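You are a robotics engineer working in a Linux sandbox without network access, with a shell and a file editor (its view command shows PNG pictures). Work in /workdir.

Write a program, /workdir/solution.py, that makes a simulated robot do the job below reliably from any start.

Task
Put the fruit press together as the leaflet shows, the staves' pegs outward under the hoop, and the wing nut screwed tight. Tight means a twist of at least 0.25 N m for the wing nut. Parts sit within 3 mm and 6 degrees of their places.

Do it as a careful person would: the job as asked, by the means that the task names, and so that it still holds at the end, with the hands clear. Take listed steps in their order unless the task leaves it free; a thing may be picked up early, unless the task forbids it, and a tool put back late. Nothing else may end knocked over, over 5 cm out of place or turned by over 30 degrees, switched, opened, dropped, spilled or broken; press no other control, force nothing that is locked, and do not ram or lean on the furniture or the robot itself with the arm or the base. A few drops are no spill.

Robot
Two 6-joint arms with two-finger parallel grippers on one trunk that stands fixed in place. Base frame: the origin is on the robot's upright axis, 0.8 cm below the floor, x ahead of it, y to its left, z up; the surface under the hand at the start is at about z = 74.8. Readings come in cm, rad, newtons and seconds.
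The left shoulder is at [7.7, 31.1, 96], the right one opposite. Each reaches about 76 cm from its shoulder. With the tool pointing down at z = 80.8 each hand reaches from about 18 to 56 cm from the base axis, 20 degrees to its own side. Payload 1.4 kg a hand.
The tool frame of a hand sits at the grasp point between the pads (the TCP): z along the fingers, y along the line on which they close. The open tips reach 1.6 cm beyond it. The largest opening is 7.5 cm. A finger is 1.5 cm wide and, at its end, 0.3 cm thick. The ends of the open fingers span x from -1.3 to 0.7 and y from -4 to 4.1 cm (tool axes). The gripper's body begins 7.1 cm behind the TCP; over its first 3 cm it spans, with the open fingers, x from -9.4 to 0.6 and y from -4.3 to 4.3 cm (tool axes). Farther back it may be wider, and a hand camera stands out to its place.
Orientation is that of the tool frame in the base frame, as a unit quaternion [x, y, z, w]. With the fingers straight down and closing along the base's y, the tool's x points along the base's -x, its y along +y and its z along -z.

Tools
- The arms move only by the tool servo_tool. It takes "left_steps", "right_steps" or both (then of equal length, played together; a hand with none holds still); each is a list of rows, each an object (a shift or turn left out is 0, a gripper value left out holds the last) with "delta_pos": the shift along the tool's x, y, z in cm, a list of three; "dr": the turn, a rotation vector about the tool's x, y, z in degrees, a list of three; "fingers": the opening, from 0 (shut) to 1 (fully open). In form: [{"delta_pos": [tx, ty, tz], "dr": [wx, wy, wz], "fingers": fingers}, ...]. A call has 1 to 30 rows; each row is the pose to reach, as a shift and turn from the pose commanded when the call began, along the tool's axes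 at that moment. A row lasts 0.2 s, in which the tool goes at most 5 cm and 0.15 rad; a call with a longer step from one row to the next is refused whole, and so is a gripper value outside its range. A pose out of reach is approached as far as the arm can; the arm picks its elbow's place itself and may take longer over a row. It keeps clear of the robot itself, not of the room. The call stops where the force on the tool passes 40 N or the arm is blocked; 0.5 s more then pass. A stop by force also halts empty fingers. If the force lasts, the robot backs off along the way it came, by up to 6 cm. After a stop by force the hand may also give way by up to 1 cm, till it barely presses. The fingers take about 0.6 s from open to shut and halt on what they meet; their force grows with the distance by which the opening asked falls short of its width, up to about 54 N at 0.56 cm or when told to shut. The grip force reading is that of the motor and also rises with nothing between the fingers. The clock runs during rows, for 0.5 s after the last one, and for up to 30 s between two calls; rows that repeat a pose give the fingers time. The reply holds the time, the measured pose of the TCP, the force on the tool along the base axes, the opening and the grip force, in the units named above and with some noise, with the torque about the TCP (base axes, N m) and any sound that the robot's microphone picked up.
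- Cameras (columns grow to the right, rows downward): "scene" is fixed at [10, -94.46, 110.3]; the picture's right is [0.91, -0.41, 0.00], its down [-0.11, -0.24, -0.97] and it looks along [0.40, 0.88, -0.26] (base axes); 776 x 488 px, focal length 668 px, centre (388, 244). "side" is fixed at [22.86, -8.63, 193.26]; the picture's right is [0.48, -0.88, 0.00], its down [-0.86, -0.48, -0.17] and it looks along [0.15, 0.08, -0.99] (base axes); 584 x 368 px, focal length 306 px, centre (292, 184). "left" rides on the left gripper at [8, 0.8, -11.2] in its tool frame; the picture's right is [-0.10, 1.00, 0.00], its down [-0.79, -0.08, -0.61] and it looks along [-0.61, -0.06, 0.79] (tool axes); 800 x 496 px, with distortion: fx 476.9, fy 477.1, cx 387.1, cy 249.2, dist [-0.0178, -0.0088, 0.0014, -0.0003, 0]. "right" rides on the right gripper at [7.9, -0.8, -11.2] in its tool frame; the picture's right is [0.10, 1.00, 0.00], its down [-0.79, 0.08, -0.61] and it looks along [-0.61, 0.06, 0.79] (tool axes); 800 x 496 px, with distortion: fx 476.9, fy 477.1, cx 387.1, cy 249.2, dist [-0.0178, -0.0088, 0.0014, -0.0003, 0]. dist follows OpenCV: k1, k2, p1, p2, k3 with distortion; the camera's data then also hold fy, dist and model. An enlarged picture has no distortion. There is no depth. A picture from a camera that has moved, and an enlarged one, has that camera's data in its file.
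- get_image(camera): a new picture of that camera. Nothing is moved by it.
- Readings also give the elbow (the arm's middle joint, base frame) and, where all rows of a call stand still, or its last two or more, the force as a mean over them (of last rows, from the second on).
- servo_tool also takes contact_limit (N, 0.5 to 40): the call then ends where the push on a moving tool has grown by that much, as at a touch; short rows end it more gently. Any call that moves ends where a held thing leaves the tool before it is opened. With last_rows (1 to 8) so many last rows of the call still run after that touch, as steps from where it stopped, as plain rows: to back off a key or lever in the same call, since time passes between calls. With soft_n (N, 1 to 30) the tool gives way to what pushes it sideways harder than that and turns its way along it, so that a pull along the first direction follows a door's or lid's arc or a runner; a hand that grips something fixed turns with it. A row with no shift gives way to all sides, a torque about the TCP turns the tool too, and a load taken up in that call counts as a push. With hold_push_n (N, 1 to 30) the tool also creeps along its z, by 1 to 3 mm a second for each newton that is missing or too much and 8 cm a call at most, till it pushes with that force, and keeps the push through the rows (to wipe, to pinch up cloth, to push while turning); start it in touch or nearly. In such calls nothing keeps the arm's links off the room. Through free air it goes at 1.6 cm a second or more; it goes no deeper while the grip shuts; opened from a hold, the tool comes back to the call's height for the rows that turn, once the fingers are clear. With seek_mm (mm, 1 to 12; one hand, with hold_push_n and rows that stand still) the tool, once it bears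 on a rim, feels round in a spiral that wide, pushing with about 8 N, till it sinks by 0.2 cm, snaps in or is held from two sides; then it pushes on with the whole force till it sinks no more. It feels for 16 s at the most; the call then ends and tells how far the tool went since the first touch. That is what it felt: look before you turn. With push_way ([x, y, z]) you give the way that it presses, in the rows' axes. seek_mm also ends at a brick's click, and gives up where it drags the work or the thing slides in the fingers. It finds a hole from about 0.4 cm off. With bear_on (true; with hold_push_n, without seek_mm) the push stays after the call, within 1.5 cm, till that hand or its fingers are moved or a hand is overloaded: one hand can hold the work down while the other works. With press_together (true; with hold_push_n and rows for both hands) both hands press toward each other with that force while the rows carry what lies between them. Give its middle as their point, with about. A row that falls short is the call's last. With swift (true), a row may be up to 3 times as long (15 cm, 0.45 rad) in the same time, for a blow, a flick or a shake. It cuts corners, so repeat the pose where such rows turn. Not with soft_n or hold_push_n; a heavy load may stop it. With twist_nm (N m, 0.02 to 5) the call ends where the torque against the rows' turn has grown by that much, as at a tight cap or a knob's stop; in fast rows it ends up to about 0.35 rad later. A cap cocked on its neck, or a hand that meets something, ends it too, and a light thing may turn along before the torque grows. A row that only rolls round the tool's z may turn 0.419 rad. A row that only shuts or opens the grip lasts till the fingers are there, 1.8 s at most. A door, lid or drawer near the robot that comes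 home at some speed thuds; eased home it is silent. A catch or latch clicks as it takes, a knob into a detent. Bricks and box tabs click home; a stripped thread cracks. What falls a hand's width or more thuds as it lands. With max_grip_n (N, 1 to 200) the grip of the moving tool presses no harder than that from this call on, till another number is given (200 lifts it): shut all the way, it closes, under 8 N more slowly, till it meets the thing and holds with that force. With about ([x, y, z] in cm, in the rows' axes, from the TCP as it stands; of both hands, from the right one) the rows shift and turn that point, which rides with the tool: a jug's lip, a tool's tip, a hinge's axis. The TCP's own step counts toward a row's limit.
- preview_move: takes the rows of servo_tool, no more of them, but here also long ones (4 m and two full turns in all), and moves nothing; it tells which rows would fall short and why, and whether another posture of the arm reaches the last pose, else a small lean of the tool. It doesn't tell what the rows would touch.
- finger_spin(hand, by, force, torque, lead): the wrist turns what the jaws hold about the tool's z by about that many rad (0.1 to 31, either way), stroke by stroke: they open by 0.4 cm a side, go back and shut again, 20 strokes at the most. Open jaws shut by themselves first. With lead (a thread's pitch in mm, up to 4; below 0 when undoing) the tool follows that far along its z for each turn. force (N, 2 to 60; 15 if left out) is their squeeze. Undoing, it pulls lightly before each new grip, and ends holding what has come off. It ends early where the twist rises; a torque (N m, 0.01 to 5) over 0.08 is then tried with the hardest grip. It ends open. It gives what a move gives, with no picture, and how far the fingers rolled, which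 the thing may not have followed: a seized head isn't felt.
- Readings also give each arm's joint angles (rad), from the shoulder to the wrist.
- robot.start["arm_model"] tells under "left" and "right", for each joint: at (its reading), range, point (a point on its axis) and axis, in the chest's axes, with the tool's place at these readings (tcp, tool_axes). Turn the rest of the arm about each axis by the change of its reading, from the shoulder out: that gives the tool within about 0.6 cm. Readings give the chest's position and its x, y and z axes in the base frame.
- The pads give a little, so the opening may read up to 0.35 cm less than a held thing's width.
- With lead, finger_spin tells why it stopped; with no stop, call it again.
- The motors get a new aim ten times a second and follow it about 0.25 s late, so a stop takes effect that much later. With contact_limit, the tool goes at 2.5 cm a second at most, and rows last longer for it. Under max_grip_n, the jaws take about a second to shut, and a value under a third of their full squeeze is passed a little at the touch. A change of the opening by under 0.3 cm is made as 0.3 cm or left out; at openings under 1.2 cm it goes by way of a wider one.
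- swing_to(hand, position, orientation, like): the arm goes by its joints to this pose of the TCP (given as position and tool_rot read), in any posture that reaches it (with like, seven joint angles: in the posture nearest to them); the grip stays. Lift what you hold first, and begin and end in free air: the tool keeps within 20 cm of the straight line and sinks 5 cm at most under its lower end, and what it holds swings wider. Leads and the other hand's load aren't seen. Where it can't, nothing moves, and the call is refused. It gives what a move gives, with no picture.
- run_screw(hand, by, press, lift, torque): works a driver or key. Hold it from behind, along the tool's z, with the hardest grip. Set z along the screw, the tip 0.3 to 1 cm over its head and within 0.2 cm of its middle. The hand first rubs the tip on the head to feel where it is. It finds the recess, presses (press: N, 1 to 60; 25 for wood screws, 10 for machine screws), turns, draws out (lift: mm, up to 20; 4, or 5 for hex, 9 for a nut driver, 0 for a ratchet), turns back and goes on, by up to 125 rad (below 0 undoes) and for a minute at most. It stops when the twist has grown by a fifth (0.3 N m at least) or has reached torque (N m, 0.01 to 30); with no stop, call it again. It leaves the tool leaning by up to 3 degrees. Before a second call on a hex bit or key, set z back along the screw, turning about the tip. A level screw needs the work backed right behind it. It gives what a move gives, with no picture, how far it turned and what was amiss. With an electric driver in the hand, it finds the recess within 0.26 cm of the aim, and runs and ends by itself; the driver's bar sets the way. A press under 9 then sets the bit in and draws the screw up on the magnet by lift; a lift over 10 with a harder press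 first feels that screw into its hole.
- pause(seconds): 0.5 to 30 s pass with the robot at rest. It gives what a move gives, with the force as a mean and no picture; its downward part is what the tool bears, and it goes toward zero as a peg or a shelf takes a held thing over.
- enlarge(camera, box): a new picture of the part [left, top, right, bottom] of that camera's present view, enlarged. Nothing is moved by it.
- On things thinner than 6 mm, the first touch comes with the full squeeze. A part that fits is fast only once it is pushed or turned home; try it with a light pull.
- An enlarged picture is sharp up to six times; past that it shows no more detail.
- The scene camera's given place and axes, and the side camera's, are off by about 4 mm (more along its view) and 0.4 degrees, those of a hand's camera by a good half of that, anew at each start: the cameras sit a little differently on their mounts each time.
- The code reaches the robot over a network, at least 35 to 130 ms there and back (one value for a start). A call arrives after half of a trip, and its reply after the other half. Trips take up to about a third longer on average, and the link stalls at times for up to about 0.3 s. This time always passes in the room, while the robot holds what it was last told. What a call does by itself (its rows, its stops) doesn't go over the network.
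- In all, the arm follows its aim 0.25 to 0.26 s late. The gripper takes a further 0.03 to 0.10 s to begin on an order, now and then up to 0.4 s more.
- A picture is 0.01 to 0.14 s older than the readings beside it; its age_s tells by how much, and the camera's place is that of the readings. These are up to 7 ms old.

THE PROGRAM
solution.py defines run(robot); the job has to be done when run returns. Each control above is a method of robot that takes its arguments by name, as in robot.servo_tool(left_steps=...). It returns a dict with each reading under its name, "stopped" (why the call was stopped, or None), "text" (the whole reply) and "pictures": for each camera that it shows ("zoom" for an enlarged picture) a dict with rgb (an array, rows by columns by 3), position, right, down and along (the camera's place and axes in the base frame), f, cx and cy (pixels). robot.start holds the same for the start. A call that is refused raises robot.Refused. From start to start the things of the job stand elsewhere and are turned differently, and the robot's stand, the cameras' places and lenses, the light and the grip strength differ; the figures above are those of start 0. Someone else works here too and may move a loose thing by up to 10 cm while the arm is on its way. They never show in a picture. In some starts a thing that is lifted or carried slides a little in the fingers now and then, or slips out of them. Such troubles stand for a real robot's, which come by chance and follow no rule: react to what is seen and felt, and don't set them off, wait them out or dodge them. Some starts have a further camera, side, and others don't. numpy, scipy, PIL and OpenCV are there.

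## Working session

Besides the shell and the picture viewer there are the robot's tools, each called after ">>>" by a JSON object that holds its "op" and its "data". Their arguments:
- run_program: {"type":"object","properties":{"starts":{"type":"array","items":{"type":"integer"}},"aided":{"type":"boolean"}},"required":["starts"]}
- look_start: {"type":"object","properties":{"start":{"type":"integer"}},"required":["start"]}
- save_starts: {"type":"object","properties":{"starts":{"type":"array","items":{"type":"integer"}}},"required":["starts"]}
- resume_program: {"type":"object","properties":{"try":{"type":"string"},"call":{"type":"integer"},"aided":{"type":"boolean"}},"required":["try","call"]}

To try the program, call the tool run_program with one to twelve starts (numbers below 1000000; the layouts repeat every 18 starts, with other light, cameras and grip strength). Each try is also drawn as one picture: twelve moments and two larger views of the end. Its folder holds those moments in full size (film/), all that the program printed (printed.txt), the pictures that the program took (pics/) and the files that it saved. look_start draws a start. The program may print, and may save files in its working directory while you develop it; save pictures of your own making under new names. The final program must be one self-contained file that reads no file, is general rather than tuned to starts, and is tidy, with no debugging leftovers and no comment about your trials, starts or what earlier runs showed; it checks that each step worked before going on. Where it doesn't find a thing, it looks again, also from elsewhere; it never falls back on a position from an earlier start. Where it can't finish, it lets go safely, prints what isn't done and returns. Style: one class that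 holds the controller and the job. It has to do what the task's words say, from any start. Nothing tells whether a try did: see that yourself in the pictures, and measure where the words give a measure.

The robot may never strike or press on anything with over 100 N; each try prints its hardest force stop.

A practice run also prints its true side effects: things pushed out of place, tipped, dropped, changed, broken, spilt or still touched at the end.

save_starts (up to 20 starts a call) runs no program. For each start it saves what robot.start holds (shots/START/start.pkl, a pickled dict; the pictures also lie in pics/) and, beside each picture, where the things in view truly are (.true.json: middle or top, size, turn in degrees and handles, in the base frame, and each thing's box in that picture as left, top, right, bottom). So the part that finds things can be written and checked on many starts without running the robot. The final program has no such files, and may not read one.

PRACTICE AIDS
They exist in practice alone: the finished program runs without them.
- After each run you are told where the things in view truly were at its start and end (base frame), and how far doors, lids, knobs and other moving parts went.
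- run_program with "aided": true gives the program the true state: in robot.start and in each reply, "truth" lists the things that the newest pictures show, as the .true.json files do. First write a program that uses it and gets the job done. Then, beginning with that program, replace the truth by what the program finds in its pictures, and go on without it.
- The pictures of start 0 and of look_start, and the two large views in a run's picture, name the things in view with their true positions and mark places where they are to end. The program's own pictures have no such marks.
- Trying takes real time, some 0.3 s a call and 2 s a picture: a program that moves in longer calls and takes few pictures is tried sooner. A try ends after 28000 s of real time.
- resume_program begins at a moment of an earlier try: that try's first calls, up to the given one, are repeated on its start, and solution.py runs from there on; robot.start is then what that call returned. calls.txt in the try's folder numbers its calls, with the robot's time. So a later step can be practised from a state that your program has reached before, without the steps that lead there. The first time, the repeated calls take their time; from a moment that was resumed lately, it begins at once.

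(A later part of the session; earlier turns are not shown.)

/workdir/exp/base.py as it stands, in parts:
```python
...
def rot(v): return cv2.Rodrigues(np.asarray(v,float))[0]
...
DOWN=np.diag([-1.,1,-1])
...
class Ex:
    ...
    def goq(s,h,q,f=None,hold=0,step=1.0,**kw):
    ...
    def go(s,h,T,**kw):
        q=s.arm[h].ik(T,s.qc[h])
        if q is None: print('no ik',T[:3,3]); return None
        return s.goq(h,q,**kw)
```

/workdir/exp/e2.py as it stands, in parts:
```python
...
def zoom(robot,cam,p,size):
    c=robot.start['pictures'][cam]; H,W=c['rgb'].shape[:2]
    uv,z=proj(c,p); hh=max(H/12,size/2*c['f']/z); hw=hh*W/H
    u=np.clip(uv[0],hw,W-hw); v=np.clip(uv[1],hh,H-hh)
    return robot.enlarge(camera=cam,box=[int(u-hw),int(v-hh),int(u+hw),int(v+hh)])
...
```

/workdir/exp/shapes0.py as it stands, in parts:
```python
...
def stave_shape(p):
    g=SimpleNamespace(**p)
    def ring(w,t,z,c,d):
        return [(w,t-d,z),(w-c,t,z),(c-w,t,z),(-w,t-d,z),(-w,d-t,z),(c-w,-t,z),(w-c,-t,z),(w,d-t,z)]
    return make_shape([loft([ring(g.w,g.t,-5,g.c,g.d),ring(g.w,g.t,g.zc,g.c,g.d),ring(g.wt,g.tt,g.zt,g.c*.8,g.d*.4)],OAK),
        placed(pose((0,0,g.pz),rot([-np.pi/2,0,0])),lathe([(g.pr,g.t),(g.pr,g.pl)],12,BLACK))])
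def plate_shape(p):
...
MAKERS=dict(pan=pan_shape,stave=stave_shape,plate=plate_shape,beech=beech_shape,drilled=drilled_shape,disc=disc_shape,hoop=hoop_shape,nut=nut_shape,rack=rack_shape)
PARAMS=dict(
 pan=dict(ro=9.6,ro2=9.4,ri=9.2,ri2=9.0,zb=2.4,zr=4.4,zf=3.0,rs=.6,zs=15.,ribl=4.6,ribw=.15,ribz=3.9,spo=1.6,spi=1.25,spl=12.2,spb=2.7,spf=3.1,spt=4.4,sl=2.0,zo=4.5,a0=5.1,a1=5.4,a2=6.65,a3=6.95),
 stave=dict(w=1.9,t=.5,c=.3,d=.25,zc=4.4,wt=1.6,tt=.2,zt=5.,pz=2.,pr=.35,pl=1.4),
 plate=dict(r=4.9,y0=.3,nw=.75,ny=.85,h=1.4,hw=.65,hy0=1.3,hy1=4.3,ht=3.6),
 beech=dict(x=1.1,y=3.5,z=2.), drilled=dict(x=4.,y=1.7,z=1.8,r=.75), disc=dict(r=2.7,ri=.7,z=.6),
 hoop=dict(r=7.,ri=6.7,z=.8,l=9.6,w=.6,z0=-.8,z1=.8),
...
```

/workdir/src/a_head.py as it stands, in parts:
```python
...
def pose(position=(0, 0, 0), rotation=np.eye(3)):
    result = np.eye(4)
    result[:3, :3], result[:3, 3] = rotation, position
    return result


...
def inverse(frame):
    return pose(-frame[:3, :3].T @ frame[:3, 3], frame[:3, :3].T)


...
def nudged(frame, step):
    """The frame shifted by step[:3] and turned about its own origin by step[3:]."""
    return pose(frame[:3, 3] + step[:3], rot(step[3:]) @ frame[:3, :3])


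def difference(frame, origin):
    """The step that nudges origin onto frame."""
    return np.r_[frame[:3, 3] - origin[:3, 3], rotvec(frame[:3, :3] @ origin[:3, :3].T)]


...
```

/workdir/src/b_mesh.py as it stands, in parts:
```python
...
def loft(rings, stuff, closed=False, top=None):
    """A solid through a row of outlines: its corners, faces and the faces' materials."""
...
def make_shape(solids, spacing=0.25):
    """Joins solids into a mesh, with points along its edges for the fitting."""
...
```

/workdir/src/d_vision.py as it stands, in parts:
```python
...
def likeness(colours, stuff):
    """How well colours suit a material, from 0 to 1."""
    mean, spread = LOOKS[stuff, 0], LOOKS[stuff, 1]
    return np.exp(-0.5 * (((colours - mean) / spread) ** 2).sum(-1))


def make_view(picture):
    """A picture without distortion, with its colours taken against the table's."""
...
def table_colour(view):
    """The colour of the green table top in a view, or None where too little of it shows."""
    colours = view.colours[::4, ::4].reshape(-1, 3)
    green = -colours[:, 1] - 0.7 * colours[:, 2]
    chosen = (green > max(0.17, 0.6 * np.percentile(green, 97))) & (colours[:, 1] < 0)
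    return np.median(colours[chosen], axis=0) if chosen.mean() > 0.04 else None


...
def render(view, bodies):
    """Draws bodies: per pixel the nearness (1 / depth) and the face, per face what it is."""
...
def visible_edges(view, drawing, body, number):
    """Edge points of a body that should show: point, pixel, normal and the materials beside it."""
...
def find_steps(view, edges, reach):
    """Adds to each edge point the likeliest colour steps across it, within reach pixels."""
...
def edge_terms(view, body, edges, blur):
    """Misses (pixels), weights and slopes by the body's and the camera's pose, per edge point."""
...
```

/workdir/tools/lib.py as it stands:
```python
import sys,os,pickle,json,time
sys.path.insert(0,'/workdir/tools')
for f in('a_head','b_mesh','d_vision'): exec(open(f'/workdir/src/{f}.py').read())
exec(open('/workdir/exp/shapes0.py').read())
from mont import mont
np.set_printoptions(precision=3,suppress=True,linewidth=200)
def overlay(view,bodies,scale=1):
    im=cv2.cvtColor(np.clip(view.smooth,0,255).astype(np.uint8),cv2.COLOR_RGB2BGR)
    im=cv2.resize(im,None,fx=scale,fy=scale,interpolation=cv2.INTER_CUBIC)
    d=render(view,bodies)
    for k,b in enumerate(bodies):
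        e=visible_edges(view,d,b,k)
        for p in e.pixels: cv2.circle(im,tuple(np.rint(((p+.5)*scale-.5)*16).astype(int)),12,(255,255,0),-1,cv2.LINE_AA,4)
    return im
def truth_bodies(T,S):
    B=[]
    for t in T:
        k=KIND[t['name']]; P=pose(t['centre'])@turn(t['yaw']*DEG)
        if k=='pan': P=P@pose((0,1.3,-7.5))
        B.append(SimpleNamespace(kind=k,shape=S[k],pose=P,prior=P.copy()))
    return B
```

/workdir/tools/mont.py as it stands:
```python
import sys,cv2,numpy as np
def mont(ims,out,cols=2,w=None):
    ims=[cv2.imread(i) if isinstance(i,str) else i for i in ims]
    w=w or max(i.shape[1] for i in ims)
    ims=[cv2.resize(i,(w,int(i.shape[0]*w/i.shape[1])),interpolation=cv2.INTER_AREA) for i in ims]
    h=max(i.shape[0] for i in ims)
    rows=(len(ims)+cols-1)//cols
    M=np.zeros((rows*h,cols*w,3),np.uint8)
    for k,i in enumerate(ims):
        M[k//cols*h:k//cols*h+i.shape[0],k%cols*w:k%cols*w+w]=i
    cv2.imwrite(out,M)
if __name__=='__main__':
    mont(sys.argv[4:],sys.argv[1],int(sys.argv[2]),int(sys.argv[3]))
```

View /workdir/tmp/a.jpg

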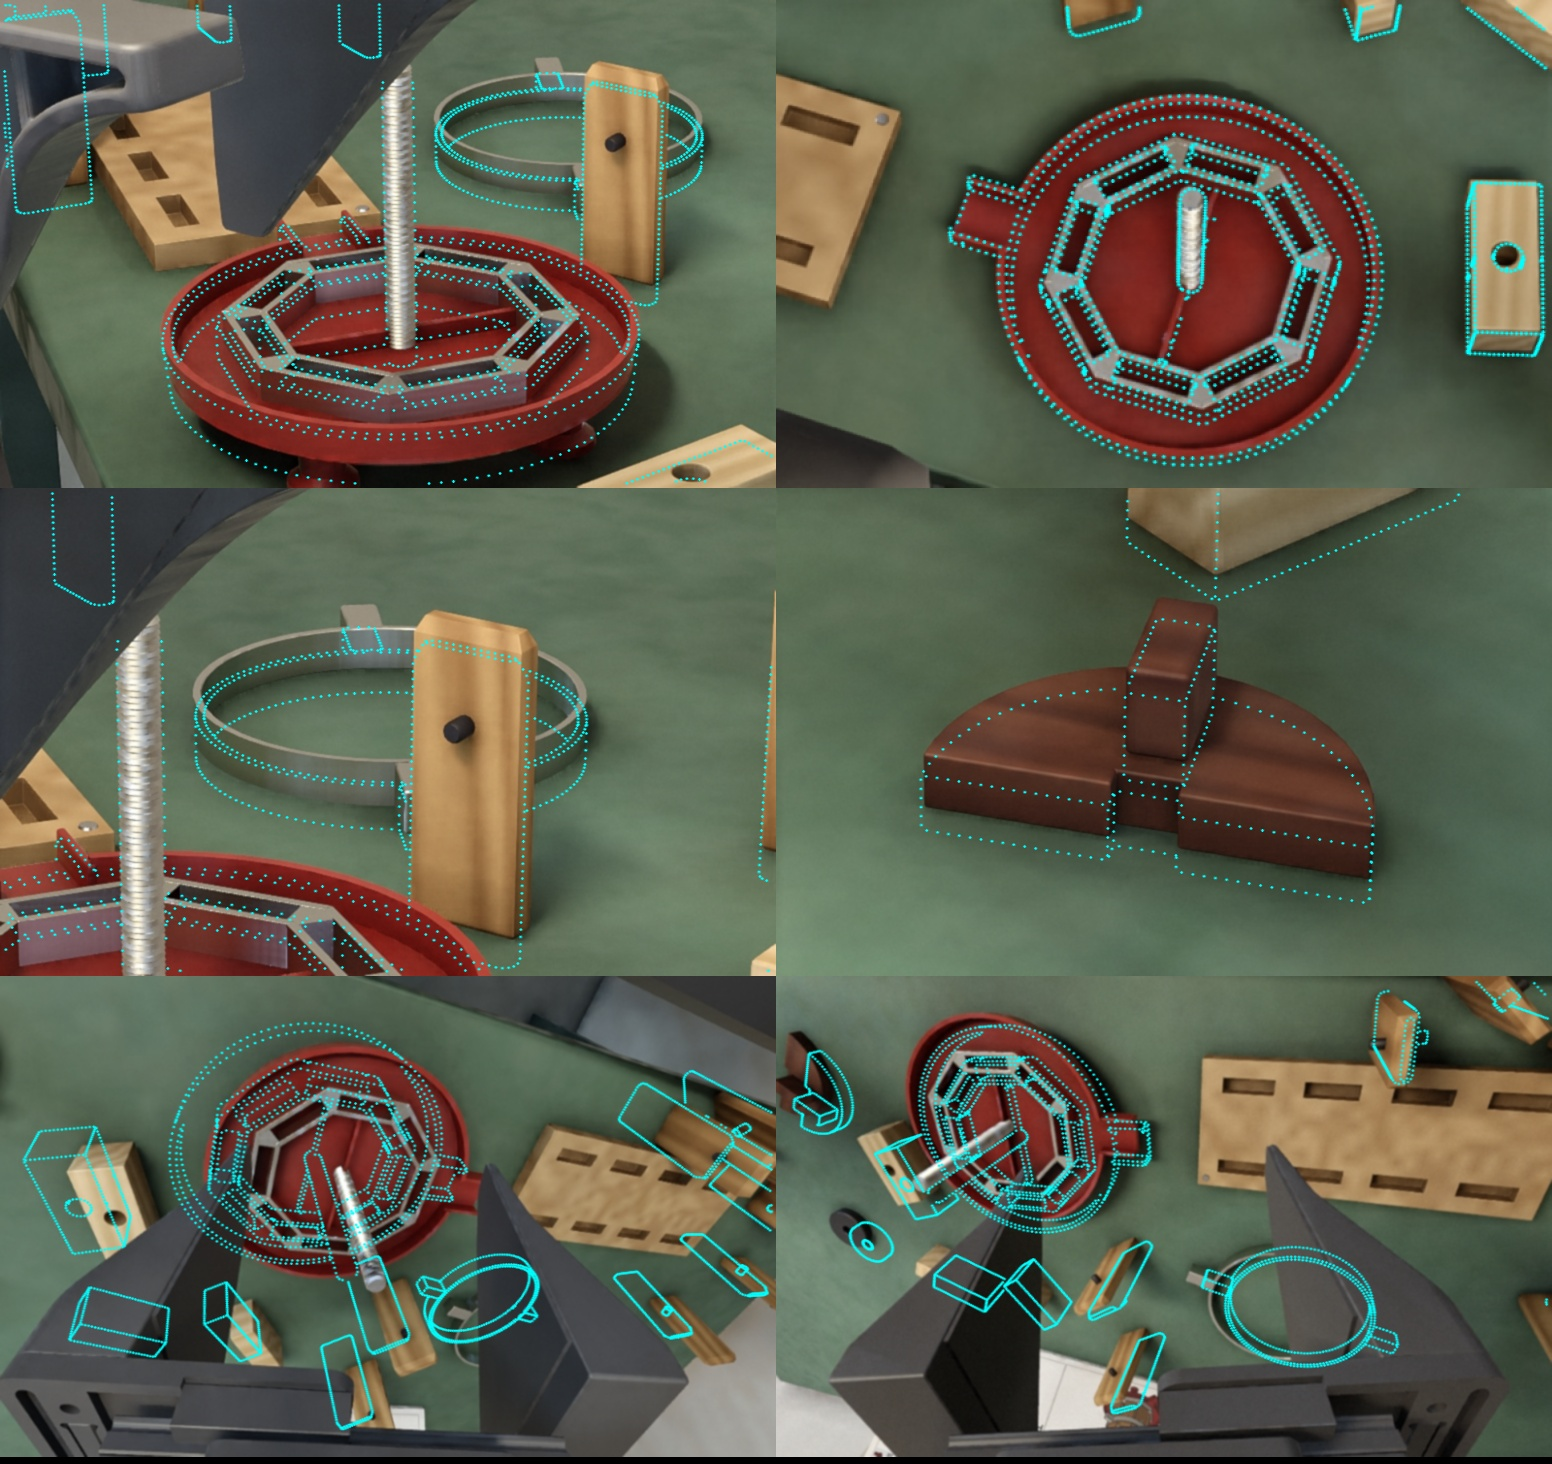

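```bash
cd /workdir; sed -i 's/rot(\[-np.pi\/2,0,0\]))/rot([np.pi\/2,0,0]))/' exp/shapes0.py
cat >> exp/shapes0.py <<'E'
def grip_shape(p,width=7.5,side=1):
    g=SimpleNamespace(**p); s=[]; w=width/2+g.dy
    for k in(-1,1):
        s.append(loft([[(x0,k*w,z),(x1,k*w,z),(x1,k*(w+t),z),(x0,k*(w+t),z)] for z,x0,x1,t in
          [(g.z0,g.b0,g.f0,g.t0),(1.,g.b1,g.f1,g.t1),(-2,g.b2,g.f2,g.t2),(-4,g.b3,g.f3,g.t3),(g.z4,-9.2,g.f4,g.t4),(g.z5,-9.3,g.f5,g.t5)]],BLACK))
    s.append(box((-9.4,g.bx),(-4.3,4.3),(-9.5,g.bz),BLACK))
    s.append(box((-.6,g.rx),(-side*(w+2),side*(g.rl-w)),(-8.2,g.rz),BLACK))
    return make_shape(s,.12)
MAKERS['grip']=grip_shape
PARAMS['grip']=dict(dy=0,z0=1.55,b0=-.8,f0=.3,t0=.25,b1=-1.3,f1=.65,t1=.32,b2=-3.8,f2=.65,t2=1.0,b3=-5.8,f3=.65,t3=1.8,z4=-5.8,f4=.65,t4=2.4,z5=-7.1,f5=.65,t5=2.4,bx=.4,bz=-8.3,rx=.65,rl=3.6,rz=-6.)
E
sed -i "s/        if k=='pan': P=P@pose((0,1.3,-7.5))/        if k=='pan': P=P@pose((0,1.3,-7.5))\n        if k=='stave': P=P@pose((0,.45,0))/" tools/lib.py
cat >> tools/lib.py <<'E'
def rd(r,h): return pose(r[h+'_position'],Rotation.from_quat(r[h+'_tool_rot']).as_matrix())
def mount(st,h): return inverse(rd(st,h))@make_view(st['pictures'][h]).pose
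E
cat > tmp/t.py <<'E'
from lib import *
S={k:MAKERS[k](PARAMS[k]) for k in MAKERS}
st,log=pickle.load(open('runs/005_start10/log.pkl','rb'))
ims=[]
for i in(0,18,40):
    r=log[i][1]; h='left' if i==40 else 'right'
    v=make_view(list(r['pictures'].values())[0]); ims.append(overlay(v,[SimpleNamespace(shape=grip_shape(PARAMS['grip'],7.49,1 if h=='right' else -1),pose=rd(r,h))]))
s=pickle.load(open('shots/17/start.pkl','rb'))
v=make_view(s['pictures']['scene']); ims.append(overlay(v,[SimpleNamespace(shape=S['grip'],pose=rd(s,'right'))],1.5)[:488,:776])
mont(ims,'tmp/a.jpg',2,776)
for i in (0,1,5):
  s=pickle.load(open(f'shots/{i}/start.pkl','rb')); print(mount(s,'left')[:3].ravel(),mount(s,'right')[:3].ravel())
E
./py tmp/t.py
```

```text
Traceback (most recent call last):
  File "/workdir/tmp/t.py", line 7, in <module>
    v=make_view(list(r['pictures'].values())[0]); ims.append(overlay(v,[SimpleNamespace(shape=grip_shape(PARAMS['grip'],7.49,1 if h=='right' else -1),pose=rd(r,h))]))
                                                                                                                                                           ~~^^^^^
  File "/workdir/tools/lib.py", line 23, in rd
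    def rd(r,h): return pose(r[h+'_position'],Rotation.from_quat(r[h+'_tool_rot']).as_matrix())
                             ~^^^^^^^^^^^^^^^
KeyError: 'right_position'
```

View /workdir/tmp/a.jpg

```text
The path /workdir/tmp/a.jpg does not exist. Please provide a valid path.
```

```bash
cd /workdir; cat > tmp/t.py <<'E'
from lib import *
S={k:MAKERS[k](PARAMS[k]) for k in MAKERS}
st,log=pickle.load(open('runs/005_start10/log.pkl','rb'))
print(log[18][1].keys(),log[18][1]['text'])
ims=[]
for i in(18,40):
    r=log[i][1]; h='left' if i==40 else 'right'
    v=make_view(list(r['pictures'].values())[0]); ims.append(overlay(v,[SimpleNamespace(shape=grip_shape(PARAMS['grip'],7.49,1 if h=='right' else -1),pose=v.pose@inverse(mount(st,h)))]))
for i in (17,1):
  s=pickle.load(open(f'shots/{i}/start.pkl','rb'))
  v=make_view(s['pictures']['scene']); ims.append(overlay(v,[SimpleNamespace(shape=S['grip'],pose=rd(s,'right'))],2)[150:638,:776])
mont(ims,'tmp/a.jpg',2,776)
for i in (0,1,5):
  s=pickle.load(open(f'shots/{i}/start.pkl','rb')); print(mount(s,'left')[:3].ravel(),mount(s,'right')[:3].ravel())
E
./py tmp/t.py
```

```text
dict_keys(['stopped', 'text', 'taken', 'truth', 'pictures']) taken
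[ -0.097  -0.787  -0.609   7.834   0.995  -0.076  -0.059   0.692   0.     -0.612   0.791 -11.261] [  0.097  -0.787  -0.609   8.059   0.995   0.077   0.059  -0.883   0.001  -0.612   0.791 -11.24 ]
[ -0.1    -0.787  -0.609   7.826   0.995  -0.079  -0.062   0.687   0.001  -0.612   0.791 -11.246] [  0.096  -0.786  -0.61    8.013   0.995   0.076   0.059  -0.894  -0.001  -0.613   0.79  -11.228]
[ -0.098  -0.787  -0.609   7.856   0.995  -0.078  -0.06    0.657   0.     -0.612   0.791 -11.223] [  0.097  -0.789  -0.606   8.037   0.995   0.077   0.059  -0.87   -0.     -0.609   0.793 -11.251]
```

View /workdir/tmp/a.jpg

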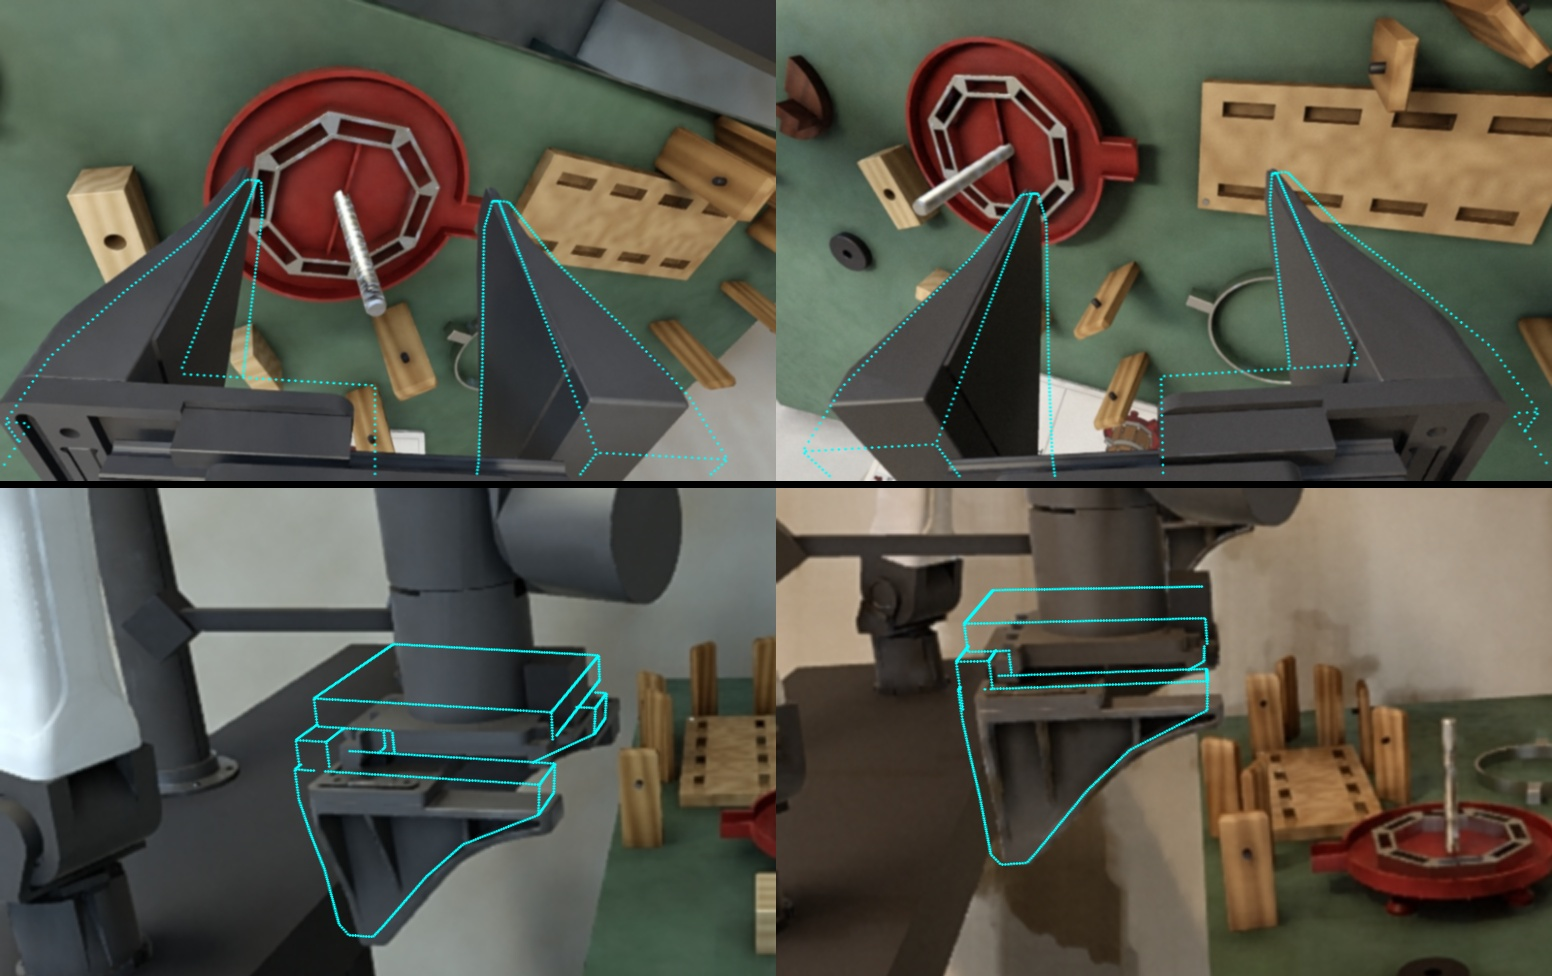

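```bash
cd /workdir; cat >> src/d_vision.py <<'E'
def aim_roughly(view, bodies, hidden, reach):
    """Turns a view's camera until the drawn bodies lie on their colours, within reach pixels."""
    drawing = render(view, bodies)
    drawn = drawing.stuffs[drawing.face_at[::3, ::3]]
    colours, shown, pad = view.colours[::3, ::3], ~hidden[::3, ::3], reach // 3
    table = likeness(colours, TABLE)
    score = 0
    for stuff in (RED, STEEL, OAK, BEECH, DARKWOOD):
        suits = likeness(colours, stuff)
        suits = (shown * (suits - table) / (suits + table + 0.1)).astype(np.float32)
        score = score + cv2.matchTemplate(np.pad(suits, pad), (drawn == stuff).astype(np.float32),
                                          cv2.TM_CCORR)
    right, down = (np.array(cv2.minMaxLoc(score)[3]) - pad) * 3 / view.f
    view.pose = view.pose @ pose(rotation=rot([down, -right, 0]))


E
cat >> tools/lib.py <<'E'
def info(*s): return np.diag(1/np.array(s,float)**2)
def mkview(pic,fallback=None):
    v=make_view(pic); c=table_colour(v)
    v.colours-=c if c is not None else np.array([4.5,-.2,-.2],np.float32)
    return v
def bundle(scenes,free,schedule,verbose=True,sig=.3):
    """scenes: list of (view, bodies); view.cam: shared block with pose, prior, trust; bodies: pose, prior, trust, kind, args"""
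    blocks={}
    for v,B in scenes:
        for o in [v.cam]+B:
            if getattr(o,'trust',None) is not None: blocks.setdefault(id(o),(len(blocks),o))
    names=[(k,n) for k in free for n in free[k]]; N=6*len(blocks); M=N+len(names)
    P0={k:dict(v) for k,v in PARAMS.items()}
    for reach,blur in schedule:
        cache={}
        def shp(b):
            key=(b.kind,getattr(b,'args',()))
            if key not in cache:
                s=MAKERS[b.kind](PARAMS[b.kind],*key[1]); D=[]
                for n in free.get(b.kind,[]):
                    e=MAKERS[b.kind]({**PARAMS[b.kind],n:PARAMS[b.kind][n]+1e-4},*key[1]).ends
                    D.append((e[s.edge,0]+s.along[:,None]*(e[s.edge,1]-e[s.edge,0])-s.points)/1e-4)
                s.D=np.array(D); cache[key]=s
            return cache[key]
        H=np.zeros((M,M)); g=np.zeros(M); tot=[0,0,0]
        for v,B in scenes:
            v.pose=v.cam.pose
            for b in B:
                b.shape=shp(b)
                if hasattr(b,'rel'): b.pose=v.pose@b.rel
            d=render(v,B); v.stat=[0,0]
            for k,b in enumerate(B):
                if hasattr(b,'rel'): continue
                e=visible_edges(v,d,b,k)
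                if len(e.points)<5: continue
                z=getattr(v,'zoom',1)
                find_steps(v,e,int(reach*z)); m,w,Jb,Jc=edge_terms(v,b,e,blur*z)
                Js=[];ix=[]
                for o,Jo in((b,Jb),(v.cam,Jc)):
                    if id(o) in blocks: Js.append(Jo); ix+=list(range(6*blocks[id(o)][0],6*blocks[id(o)][0]+6))
                if b.kind in free:
                    Js.append(np.einsum('pnj,nj->np',b.shape.D[:,e.index],Jb[:,:3]@b.pose[:3,:3])); ix+=[N+names.index((b.kind,n)) for n in free[b.kind]]
                tot[0]+=len(w); tot[1]+=w.sum(); tot[2]+=(w*m*m).sum(); v.stat[0]+=len(w); v.stat[1]+=w.sum()
                if not Js: continue
                Jm=np.hstack(Js); w=w/(max(blur,1.5)*z)**2
                H[np.ix_(ix,ix)]+=Jm.T@(Jm*w[:,None]); g[ix]+=Jm.T@(w*m)
        for i,o in blocks.values():
            s=slice(6*i,6*i+6); o.H=H[s,s].copy(); H[s,s]+=o.trust; g[s]+=o.trust@difference(o.prior,o.pose)
        for i,(k,n) in enumerate(names): H[N+i,N+i]+=1/sig**2; g[N+i]+=(P0[k][n]-PARAMS[k][n])/sig**2
        x=np.linalg.solve(H,g)
        for i,o in blocks.values(): o.pose=nudged(o.pose,x[6*i:6*i+6])
        for i,(k,n) in enumerate(names): PARAMS[k][n]+=float(x[N+i])
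        if verbose: print(reach,blur,tot[0],round(tot[1]/tot[0],3),round((tot[2]/tot[1])**.5,3),end=' | ',flush=True)
    for v,B in scenes: v.pose=v.cam.pose
def block(P,*s): return SimpleNamespace(pose=P.copy(),prior=P.copy(),trust=info(*s))
def save_params(): json.dump(PARAMS,open('/workdir/exp/params.json','w'))
def show_params(*ks):
    for k in ks: print('\n',k,{n:round(x,2) for n,x in PARAMS[k].items()})
if os.path.exists('/workdir/exp/params.json'):
    for k,v in json.load(open('/workdir/exp/params.json')).items(): PARAMS[k].update(v)
E
cat > exp/e4.py <<'E'
exec(open('/workdir/exp/e2.py').read().split('def run')[0])
def run(robot):
    e=Ex(robot); log=[]
    def pic(h):
        log.append((h,e.r,robot.get_image(camera=h)))
    for h,y in(('right',-22),('left',25)):
        e.go(h,pose(DOWN,[34,y,97]))
        for f in(1,.75,.5,.3,.14,0):
            e.goq(h,e.qc[h],f=f,hold=5); pic(h)
    h='right'
    for f,j6 in((1,-1.9),(1,-.8),(.3,.3),(.3,1.2),(.5,2.0)):
        q=e.qc[h].copy(); q[5]=j6; e.goq(h,q,f=f,hold=4)
        p=(rd(e.r,h)@[-2,0,-7,1])[:3]
        log.append(('scene',e.r,zoom(robot,'scene',p,22)))
    pickle.dump((robot.start,log),open('log.pkl','wb'))
E
cat exp/base.py exp/e4.py > solution.py
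```

```text
(no output)
```

>>> {"op": "run_program", "data": {"starts": [7]}}

```text
start 7: the program ran to its end; ended at 45 s after 37 calls; force stops 0; side effects: none; picture: runs/008_start7/film.png
truly, at the start (base frame, cm): press pan middle [43.7, -7.4, 80.5], turned 9.0 degrees; oak stave middle [26.5, 31.0, 78.0], turned -37.0 degrees; oak stave middle [39.8, 8.7, 78.0], turned 50.0 degrees; oak stave middle [28.3, -2.6, 78.0], turned 89.0 degrees; oak stave middle [51.2, 8.2, 78.0], turned 17.0 degrees; oak stave middle [25.7, 12.1, 78.0], turned -179.0 degrees; oak stave middle [62.5, -5.1, 78.0], turned 29.0 degrees; oak stave middle [44.3, 46.0, 78.0], turned 58.0 degrees; oak stave middle [61.3, 1.5, 78.0], turned 77.0 degrees; steel hoop middle [58.7, 28.0, 73.8], turned -3.0 degrees; half plate middle [41.9, -31.7, 74.8], turned 93.0 degrees; beech block middle [33.6, -38.2, 75.0], turned -88.0 degrees; half plate middle [34.4, -50.0, 74.8], turned 116.0 degrees; beech block middle [49.2, -50.6, 75.0], turned 23.0 degrees; drilled block middle [50.2, -37.2, 74.8], turned 105.0 degrees; iron disc middle [60.7, -35.6, 73.6], turned -138.0 degrees
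truly, at the end (base frame, cm): press pan middle [43.7, -7.4, 80.5], turned 9.0 degrees; oak stave middle [26.5, 31.0, 78.0], turned -37.0 degrees; oak stave middle [39.8, 8.7, 78.0], turned 50.0 degrees; oak stave middle [28.3, -2.6, 78.0], turned 89.0 degrees; oak stave middle [51.2, 8.2, 78.0], turned 17.0 degrees; oak stave middle [25.7, 12.1, 78.0], turned -179.0 degrees; oak stave middle [62.5, -5.1, 78.0], turned 29.0 degrees; oak stave middle [44.3, 46.0, 78.0], turned 58.0 degrees; oak stave middle [61.3, 1.5, 78.0], turned 77.0 degrees; steel hoop middle [58.7, 28.0, 73.8], turned -3.0 degrees; half plate middle [41.9, -31.7, 74.8], turned 93.0 degrees; beech block middle [33.6, -38.2, 75.0], turned -88.0 degrees; half plate middle [34.4, -50.0, 74.8], turned 116.0 degrees; beech block middle [49.2, -50.6, 75.0], turned 23.0 degrees; drilled block middle [50.2, -37.2, 74.8], turned 105.0 degrees; iron disc middle [60.7, -35.6, 73.6], turned -138.0 degrees
```

```bash
cd /workdir; cat > tmp/t.py <<'E'
from lib import *
import glob
PARAMS['grip'].update(f0=0,f1=.25,f2=.2,f3=.2,f4=.2,f5=.2,rx=.2,rl=3.4,bx=.2,dy=.05)
st,log=pickle.load(open(glob.glob('runs/*_start7/log.pkl')[0],'rb'))
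sc=[]; cams={}
def gb(r,h): return SimpleNamespace(kind='grip',args=(r[h+'_width'],1 if h=='right' else -1),pose=np.eye(4))
ext=[]
for h,r,p in log:
    v=mkview(list(p['pictures'].values())[0])
    if h=='scene':
        v.cam=SimpleNamespace(pose=v.pose); b=gb(r,'right'); b.__dict__.update(block(rd(r,'right'),1,1,1,.07,.07,.07).__dict__); v.zoom=1.5; ext.append((v,[b])); continue
    v.cam=cams.setdefault(h,block(mount(st,h),.2,.2,.2,.004,.004,.004)); sc.append((v,[gb(r,h)]))
for i in range(14):
    s=pickle.load(open(f'shots/{i}/start.pkl','rb'))
    for h in HANDS:
        s[h+'_width']=7.49
        v=mkview(s['pictures'][h]); v.cam=block(mount(s,h),.2,.2,.2,.004,.004,.004); sc.append((v,[gb(s,h)]))
bundle(sc+ext,{},[(25,15)]*4+[(14,7)]*3)
bundle(sc+ext,{'grip':list(PARAMS['grip'])},[(14,7)]*3+[(8,3)]*5+[(5,1.5)]*4)
show_params('grip'); save_params()
D=np.array([difference(v.cam.pose,v.cam.prior) for v,B in sc[11:]]); print(D[1::2].mean(0),D[1::2].std(0),D[2::2].mean(0),D[2::2].std(0))
mont([overlay(*(sc+ext)[i]) for i in(0,3,10,-5,-3,-1)],'tmp/a.jpg',2,776)
E
./py tmp/t.py
```

```text
25 15 24924 0.684 10.527 | 25 15 24932 0.717 8.679 | 25 15 24723 0.729 7.808 | 25 15 24635 0.734 7.51 | 14 7 24542 0.672 4.754 | 14 7 24451 0.676 4.599 | 14 7 24415 0.677 4.559 | 14 7 24405 0.678 4.531 | 14 7 26346 0.696 3.728 | 14 7 26401 0.699 3.581 | 8 3 27123 0.633 2.012 | 8 3 27357 0.632 1.948 | 8 3 27699 0.631 1.905 | 8 3 27889 0.632 1.873 | 8 3 27948 0.634 1.847 | 5 1.5 27838 0.559 1.163 | 5 1.5 27962 0.562 1.117 | 5 1.5 27876 0.562 1.103 | 5 1.5 27924 0.562 1.098 | 
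 grip {'dy': 0.14, 'z0': 1.2, 'b0': -1.28, 'f0': 0.83, 't0': -0.13, 'b1': -1.72, 'f1': 0.37, 't1': 0.26, 'b2': -3.7, 'f2': 0.64, 't2': 0.66, 'b3': -4.9, 'f3': 0.73, 't3': 1.45, 'z4': -5.95, 'f4': 0.93, 't4': 1.97, 'z5': -7.58, 'f5': 0.26, 't5': 2.31, 'bx': 0.14, 'bz': -8.37, 'rx': 0.29, 'rl': 3.65, 'rz': -6.47}
[ 0.088  0.083 -0.235 -0.003 -0.001  0.   ] [0.141 0.127 0.21  0.004 0.002 0.004] [-0.2    0.067 -0.353  0.002  0.001 -0.002] [0.153 0.108 0.238 0.002 0.003 0.003]
```

View /workdir/tmp/a.jpg

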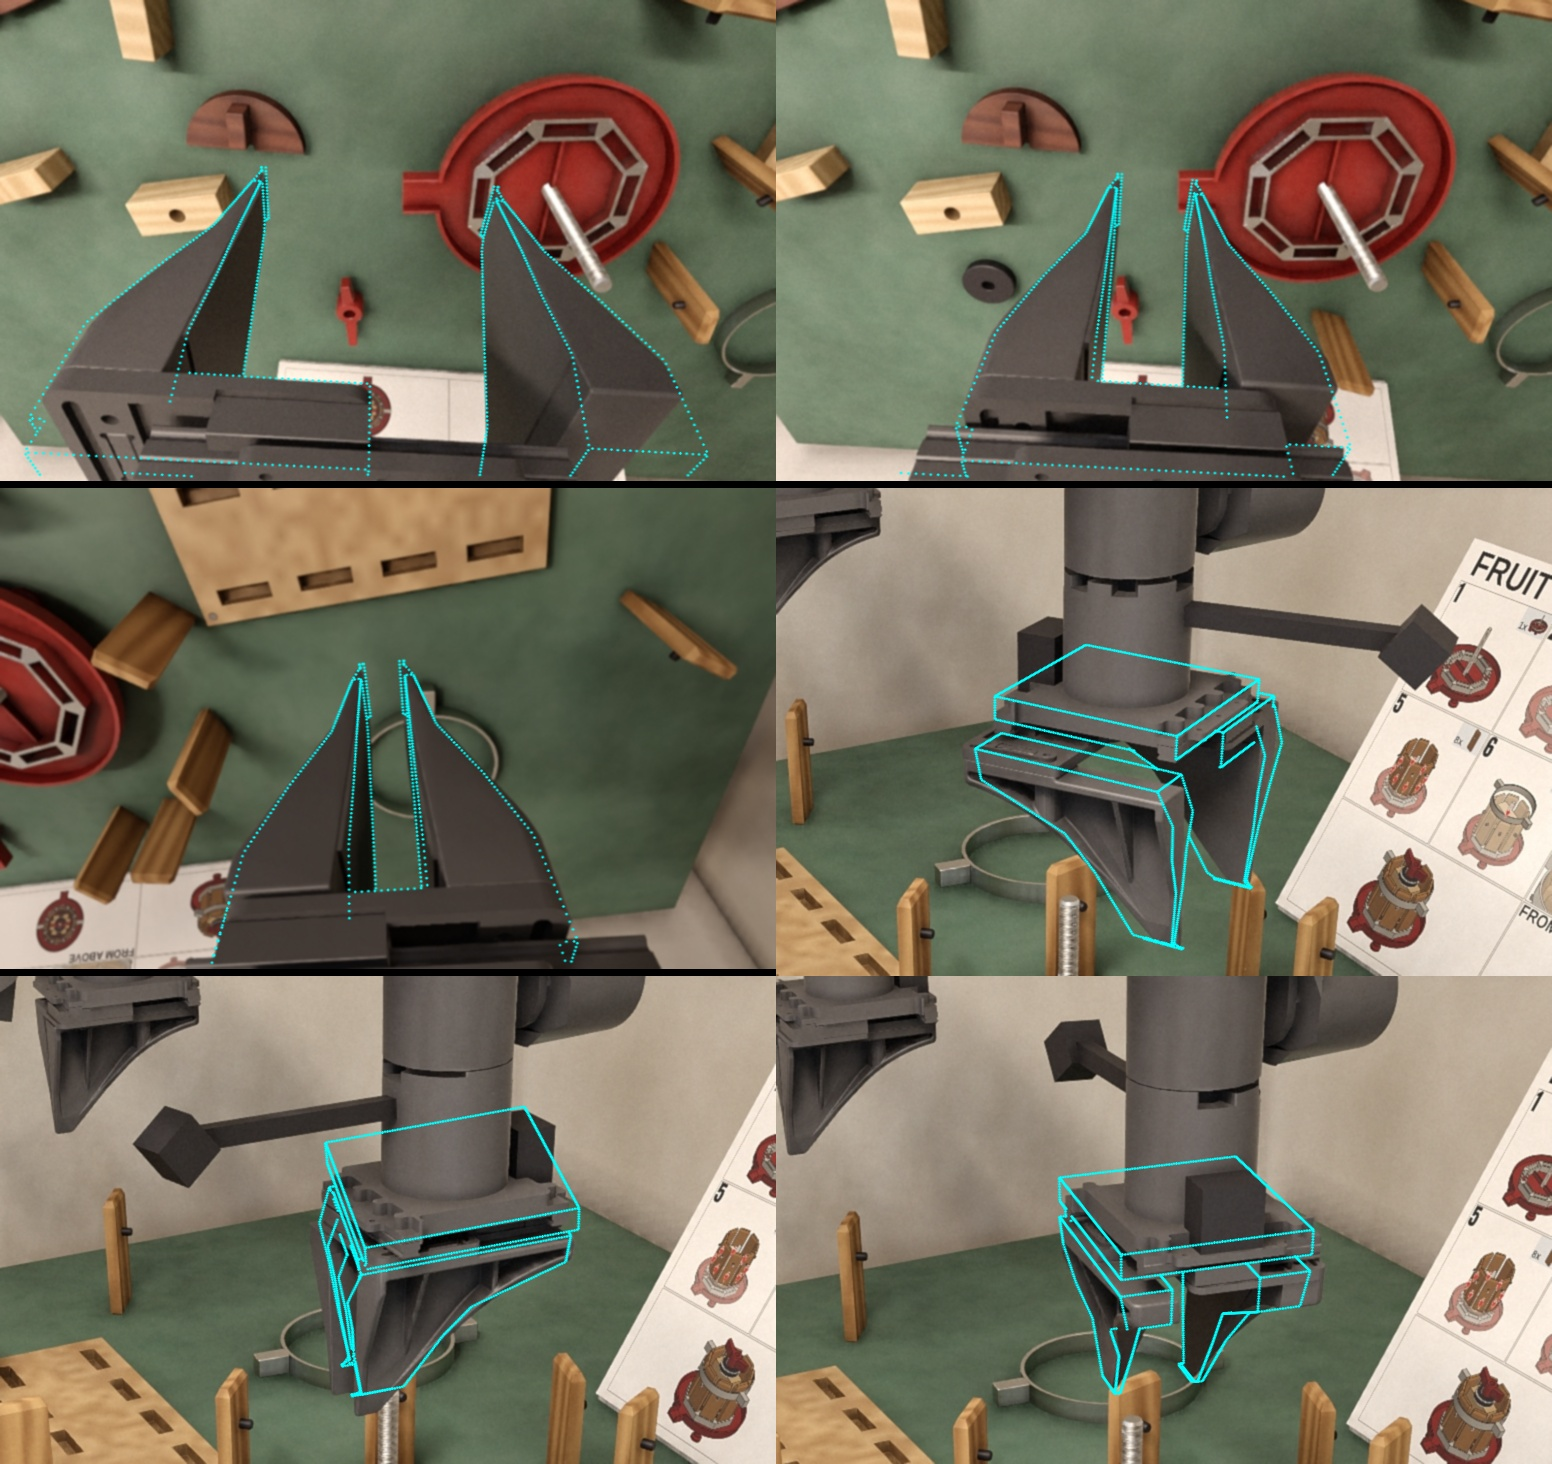

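```bash
cd /workdir; rm exp/params.json; python3 - <<'E'
s=open('exp/shapes0.py').read()
s=s[:s.index('def grip_shape')]+'''def grip_shape(p,width=7.5,side=1):
    g=SimpleNamespace(**p); s=[]; w=width/2+g.dy
    for k in(-1,1):
        s.append(loft([[(x0,k*w,z),(x1,k*w,z),(x1,k*(w+t),z),(x0,k*(w+t),z)] for z,x0,x1,t in
          [(g.z0,-.8,g.f0,g.t0),(g.z0-.5,-1.3,g.f1,g.t1),(-1.5,-3.4,g.f1,g.t2),(-4.2,-6.2,g.f1,g.t3),(-5.6,-9.2,g.f1,g.t4),(g.z5,-9.3,g.f1,g.t5)]],BLACK))
    s.append(box((-9.4,g.bx),(-4.3,4.3),(-9.,g.bz),BLACK))
    s.append(box((-.6,g.f1),(-side*(w+2),side*(g.rl-w)),(-6.8,g.rz),BLACK))
    return make_shape(s,.12)
MAKERS['grip']=grip_shape
PARAMS['grip']=dict(dy=0.03,z0=1.6,f0=-.1,t0=.25,f1=.15,t1=.32,t2=.85,t3=1.9,t4=2.3,z5=-6.6,t5=2.3,bx=-.3,bz=-7.6,rl=3.4,rz=-6.2)
'''
open('exp/shapes0.py','w').write(s)
s=open('tools/lib.py').read()
s=s.replace("                Js=[];ix=[]\n","                Js=[];ix=[]\n                if b.kind=='grip': w=w*(~e.own.all(1))*(e.points[:,2]>-6.5)\n")
open('tools/lib.py','w').write(s)
E
cat > tmp/t.py <<'E'
from lib import *
import glob
st,log=pickle.load(open(glob.glob('runs/*_start7/log.pkl')[0],'rb'))
sc=[]; cams={}
def gb(r,h): return SimpleNamespace(kind='grip',args=(r[h+'_width'],1 if h=='right' else -1),pose=np.eye(4))
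def mt(s,h):
    M=mount(s,h); M[:3,3]=(7.95,.8 if h=='left' else -.8,-11.22); return M
for h,r,p in log:
    v=mkview(list(p['pictures'].values())[0])
    if h=='scene': continue
    v.cam=cams.setdefault(h,block(mt(st,h),.15,.15,.15,.003,.003,.003)); sc.append((v,[gb(r,h)]))
for i in range(20):
    s=pickle.load(open(f'shots/{i}/start.pkl','rb'))
    for h in HANDS:
        s[h+'_width']=7.49
        v=mkview(s['pictures'][h]); v.cam=block(mt(s,h),.15,.15,.15,.003,.003,.003); sc.append((v,[gb(s,h)]))
bundle(sc,{},[(25,15)]*4+[(14,7)]*3,False)
for k in range(2): bundle(sc,{'grip':['dy','z0','f1','t1','t2','t3','t4','t5','rl','rz','t0']},[(14,7)]*3+[(8,3)]*5+[(5,1.5)]*4,False,sig=1)
show_params('grip'); save_params()
D=np.array([difference(v.cam.pose,v.cam.prior) for v,B in sc[11:]]); print(D[1::2].mean(0),D[1::2].std(0),D[2::2].mean(0),D[2::2].std(0), np.array([v.stat[1]/v.stat[0] for v,B in sc]))
mont([overlay(*(sc)[i])[140:] for i in(0,10,-5,-4)],'tmp/a.jpg',2,776)
E
./py tmp/t.py
```

```text
 grip {'dy': 0.11, 'z0': 2.22, 'f0': -0.1, 't0': 0.33, 'f1': 0.75, 't1': -0.01, 't2': 0.64, 't3': 1.81, 't4': 2.27, 'z5': -6.6, 't5': 2.02, 'bx': -0.3, 'bz': -7.6, 'rl': 3.58, 'rz': -6.23}
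[-0.023 -0.007  0.234 -0.003  0.003  0.002] [0.13  0.14  0.172 0.003 0.002 0.002] [-0.079  0.01   0.186  0.001  0.004 -0.001] [0.144 0.124 0.224 0.002 0.003 0.001] [0.329 0.339 0.325 0.338 0.368 0.279 0.352 0.355 0.382 0.391 0.365 0.342 0.359 0.345 0.248 0.326 0.317 0.389 0.297 0.376 0.442 0.371 0.406 0.355 0.353 0.323 0.401 0.329 0.307 0.334 0.346 0.377 0.383
 0.382 0.39  0.343 0.402 0.344 0.327 0.377 0.329 0.362 0.387 0.366 0.335 0.345 0.328 0.417 0.371 0.39  0.33  0.386]
```

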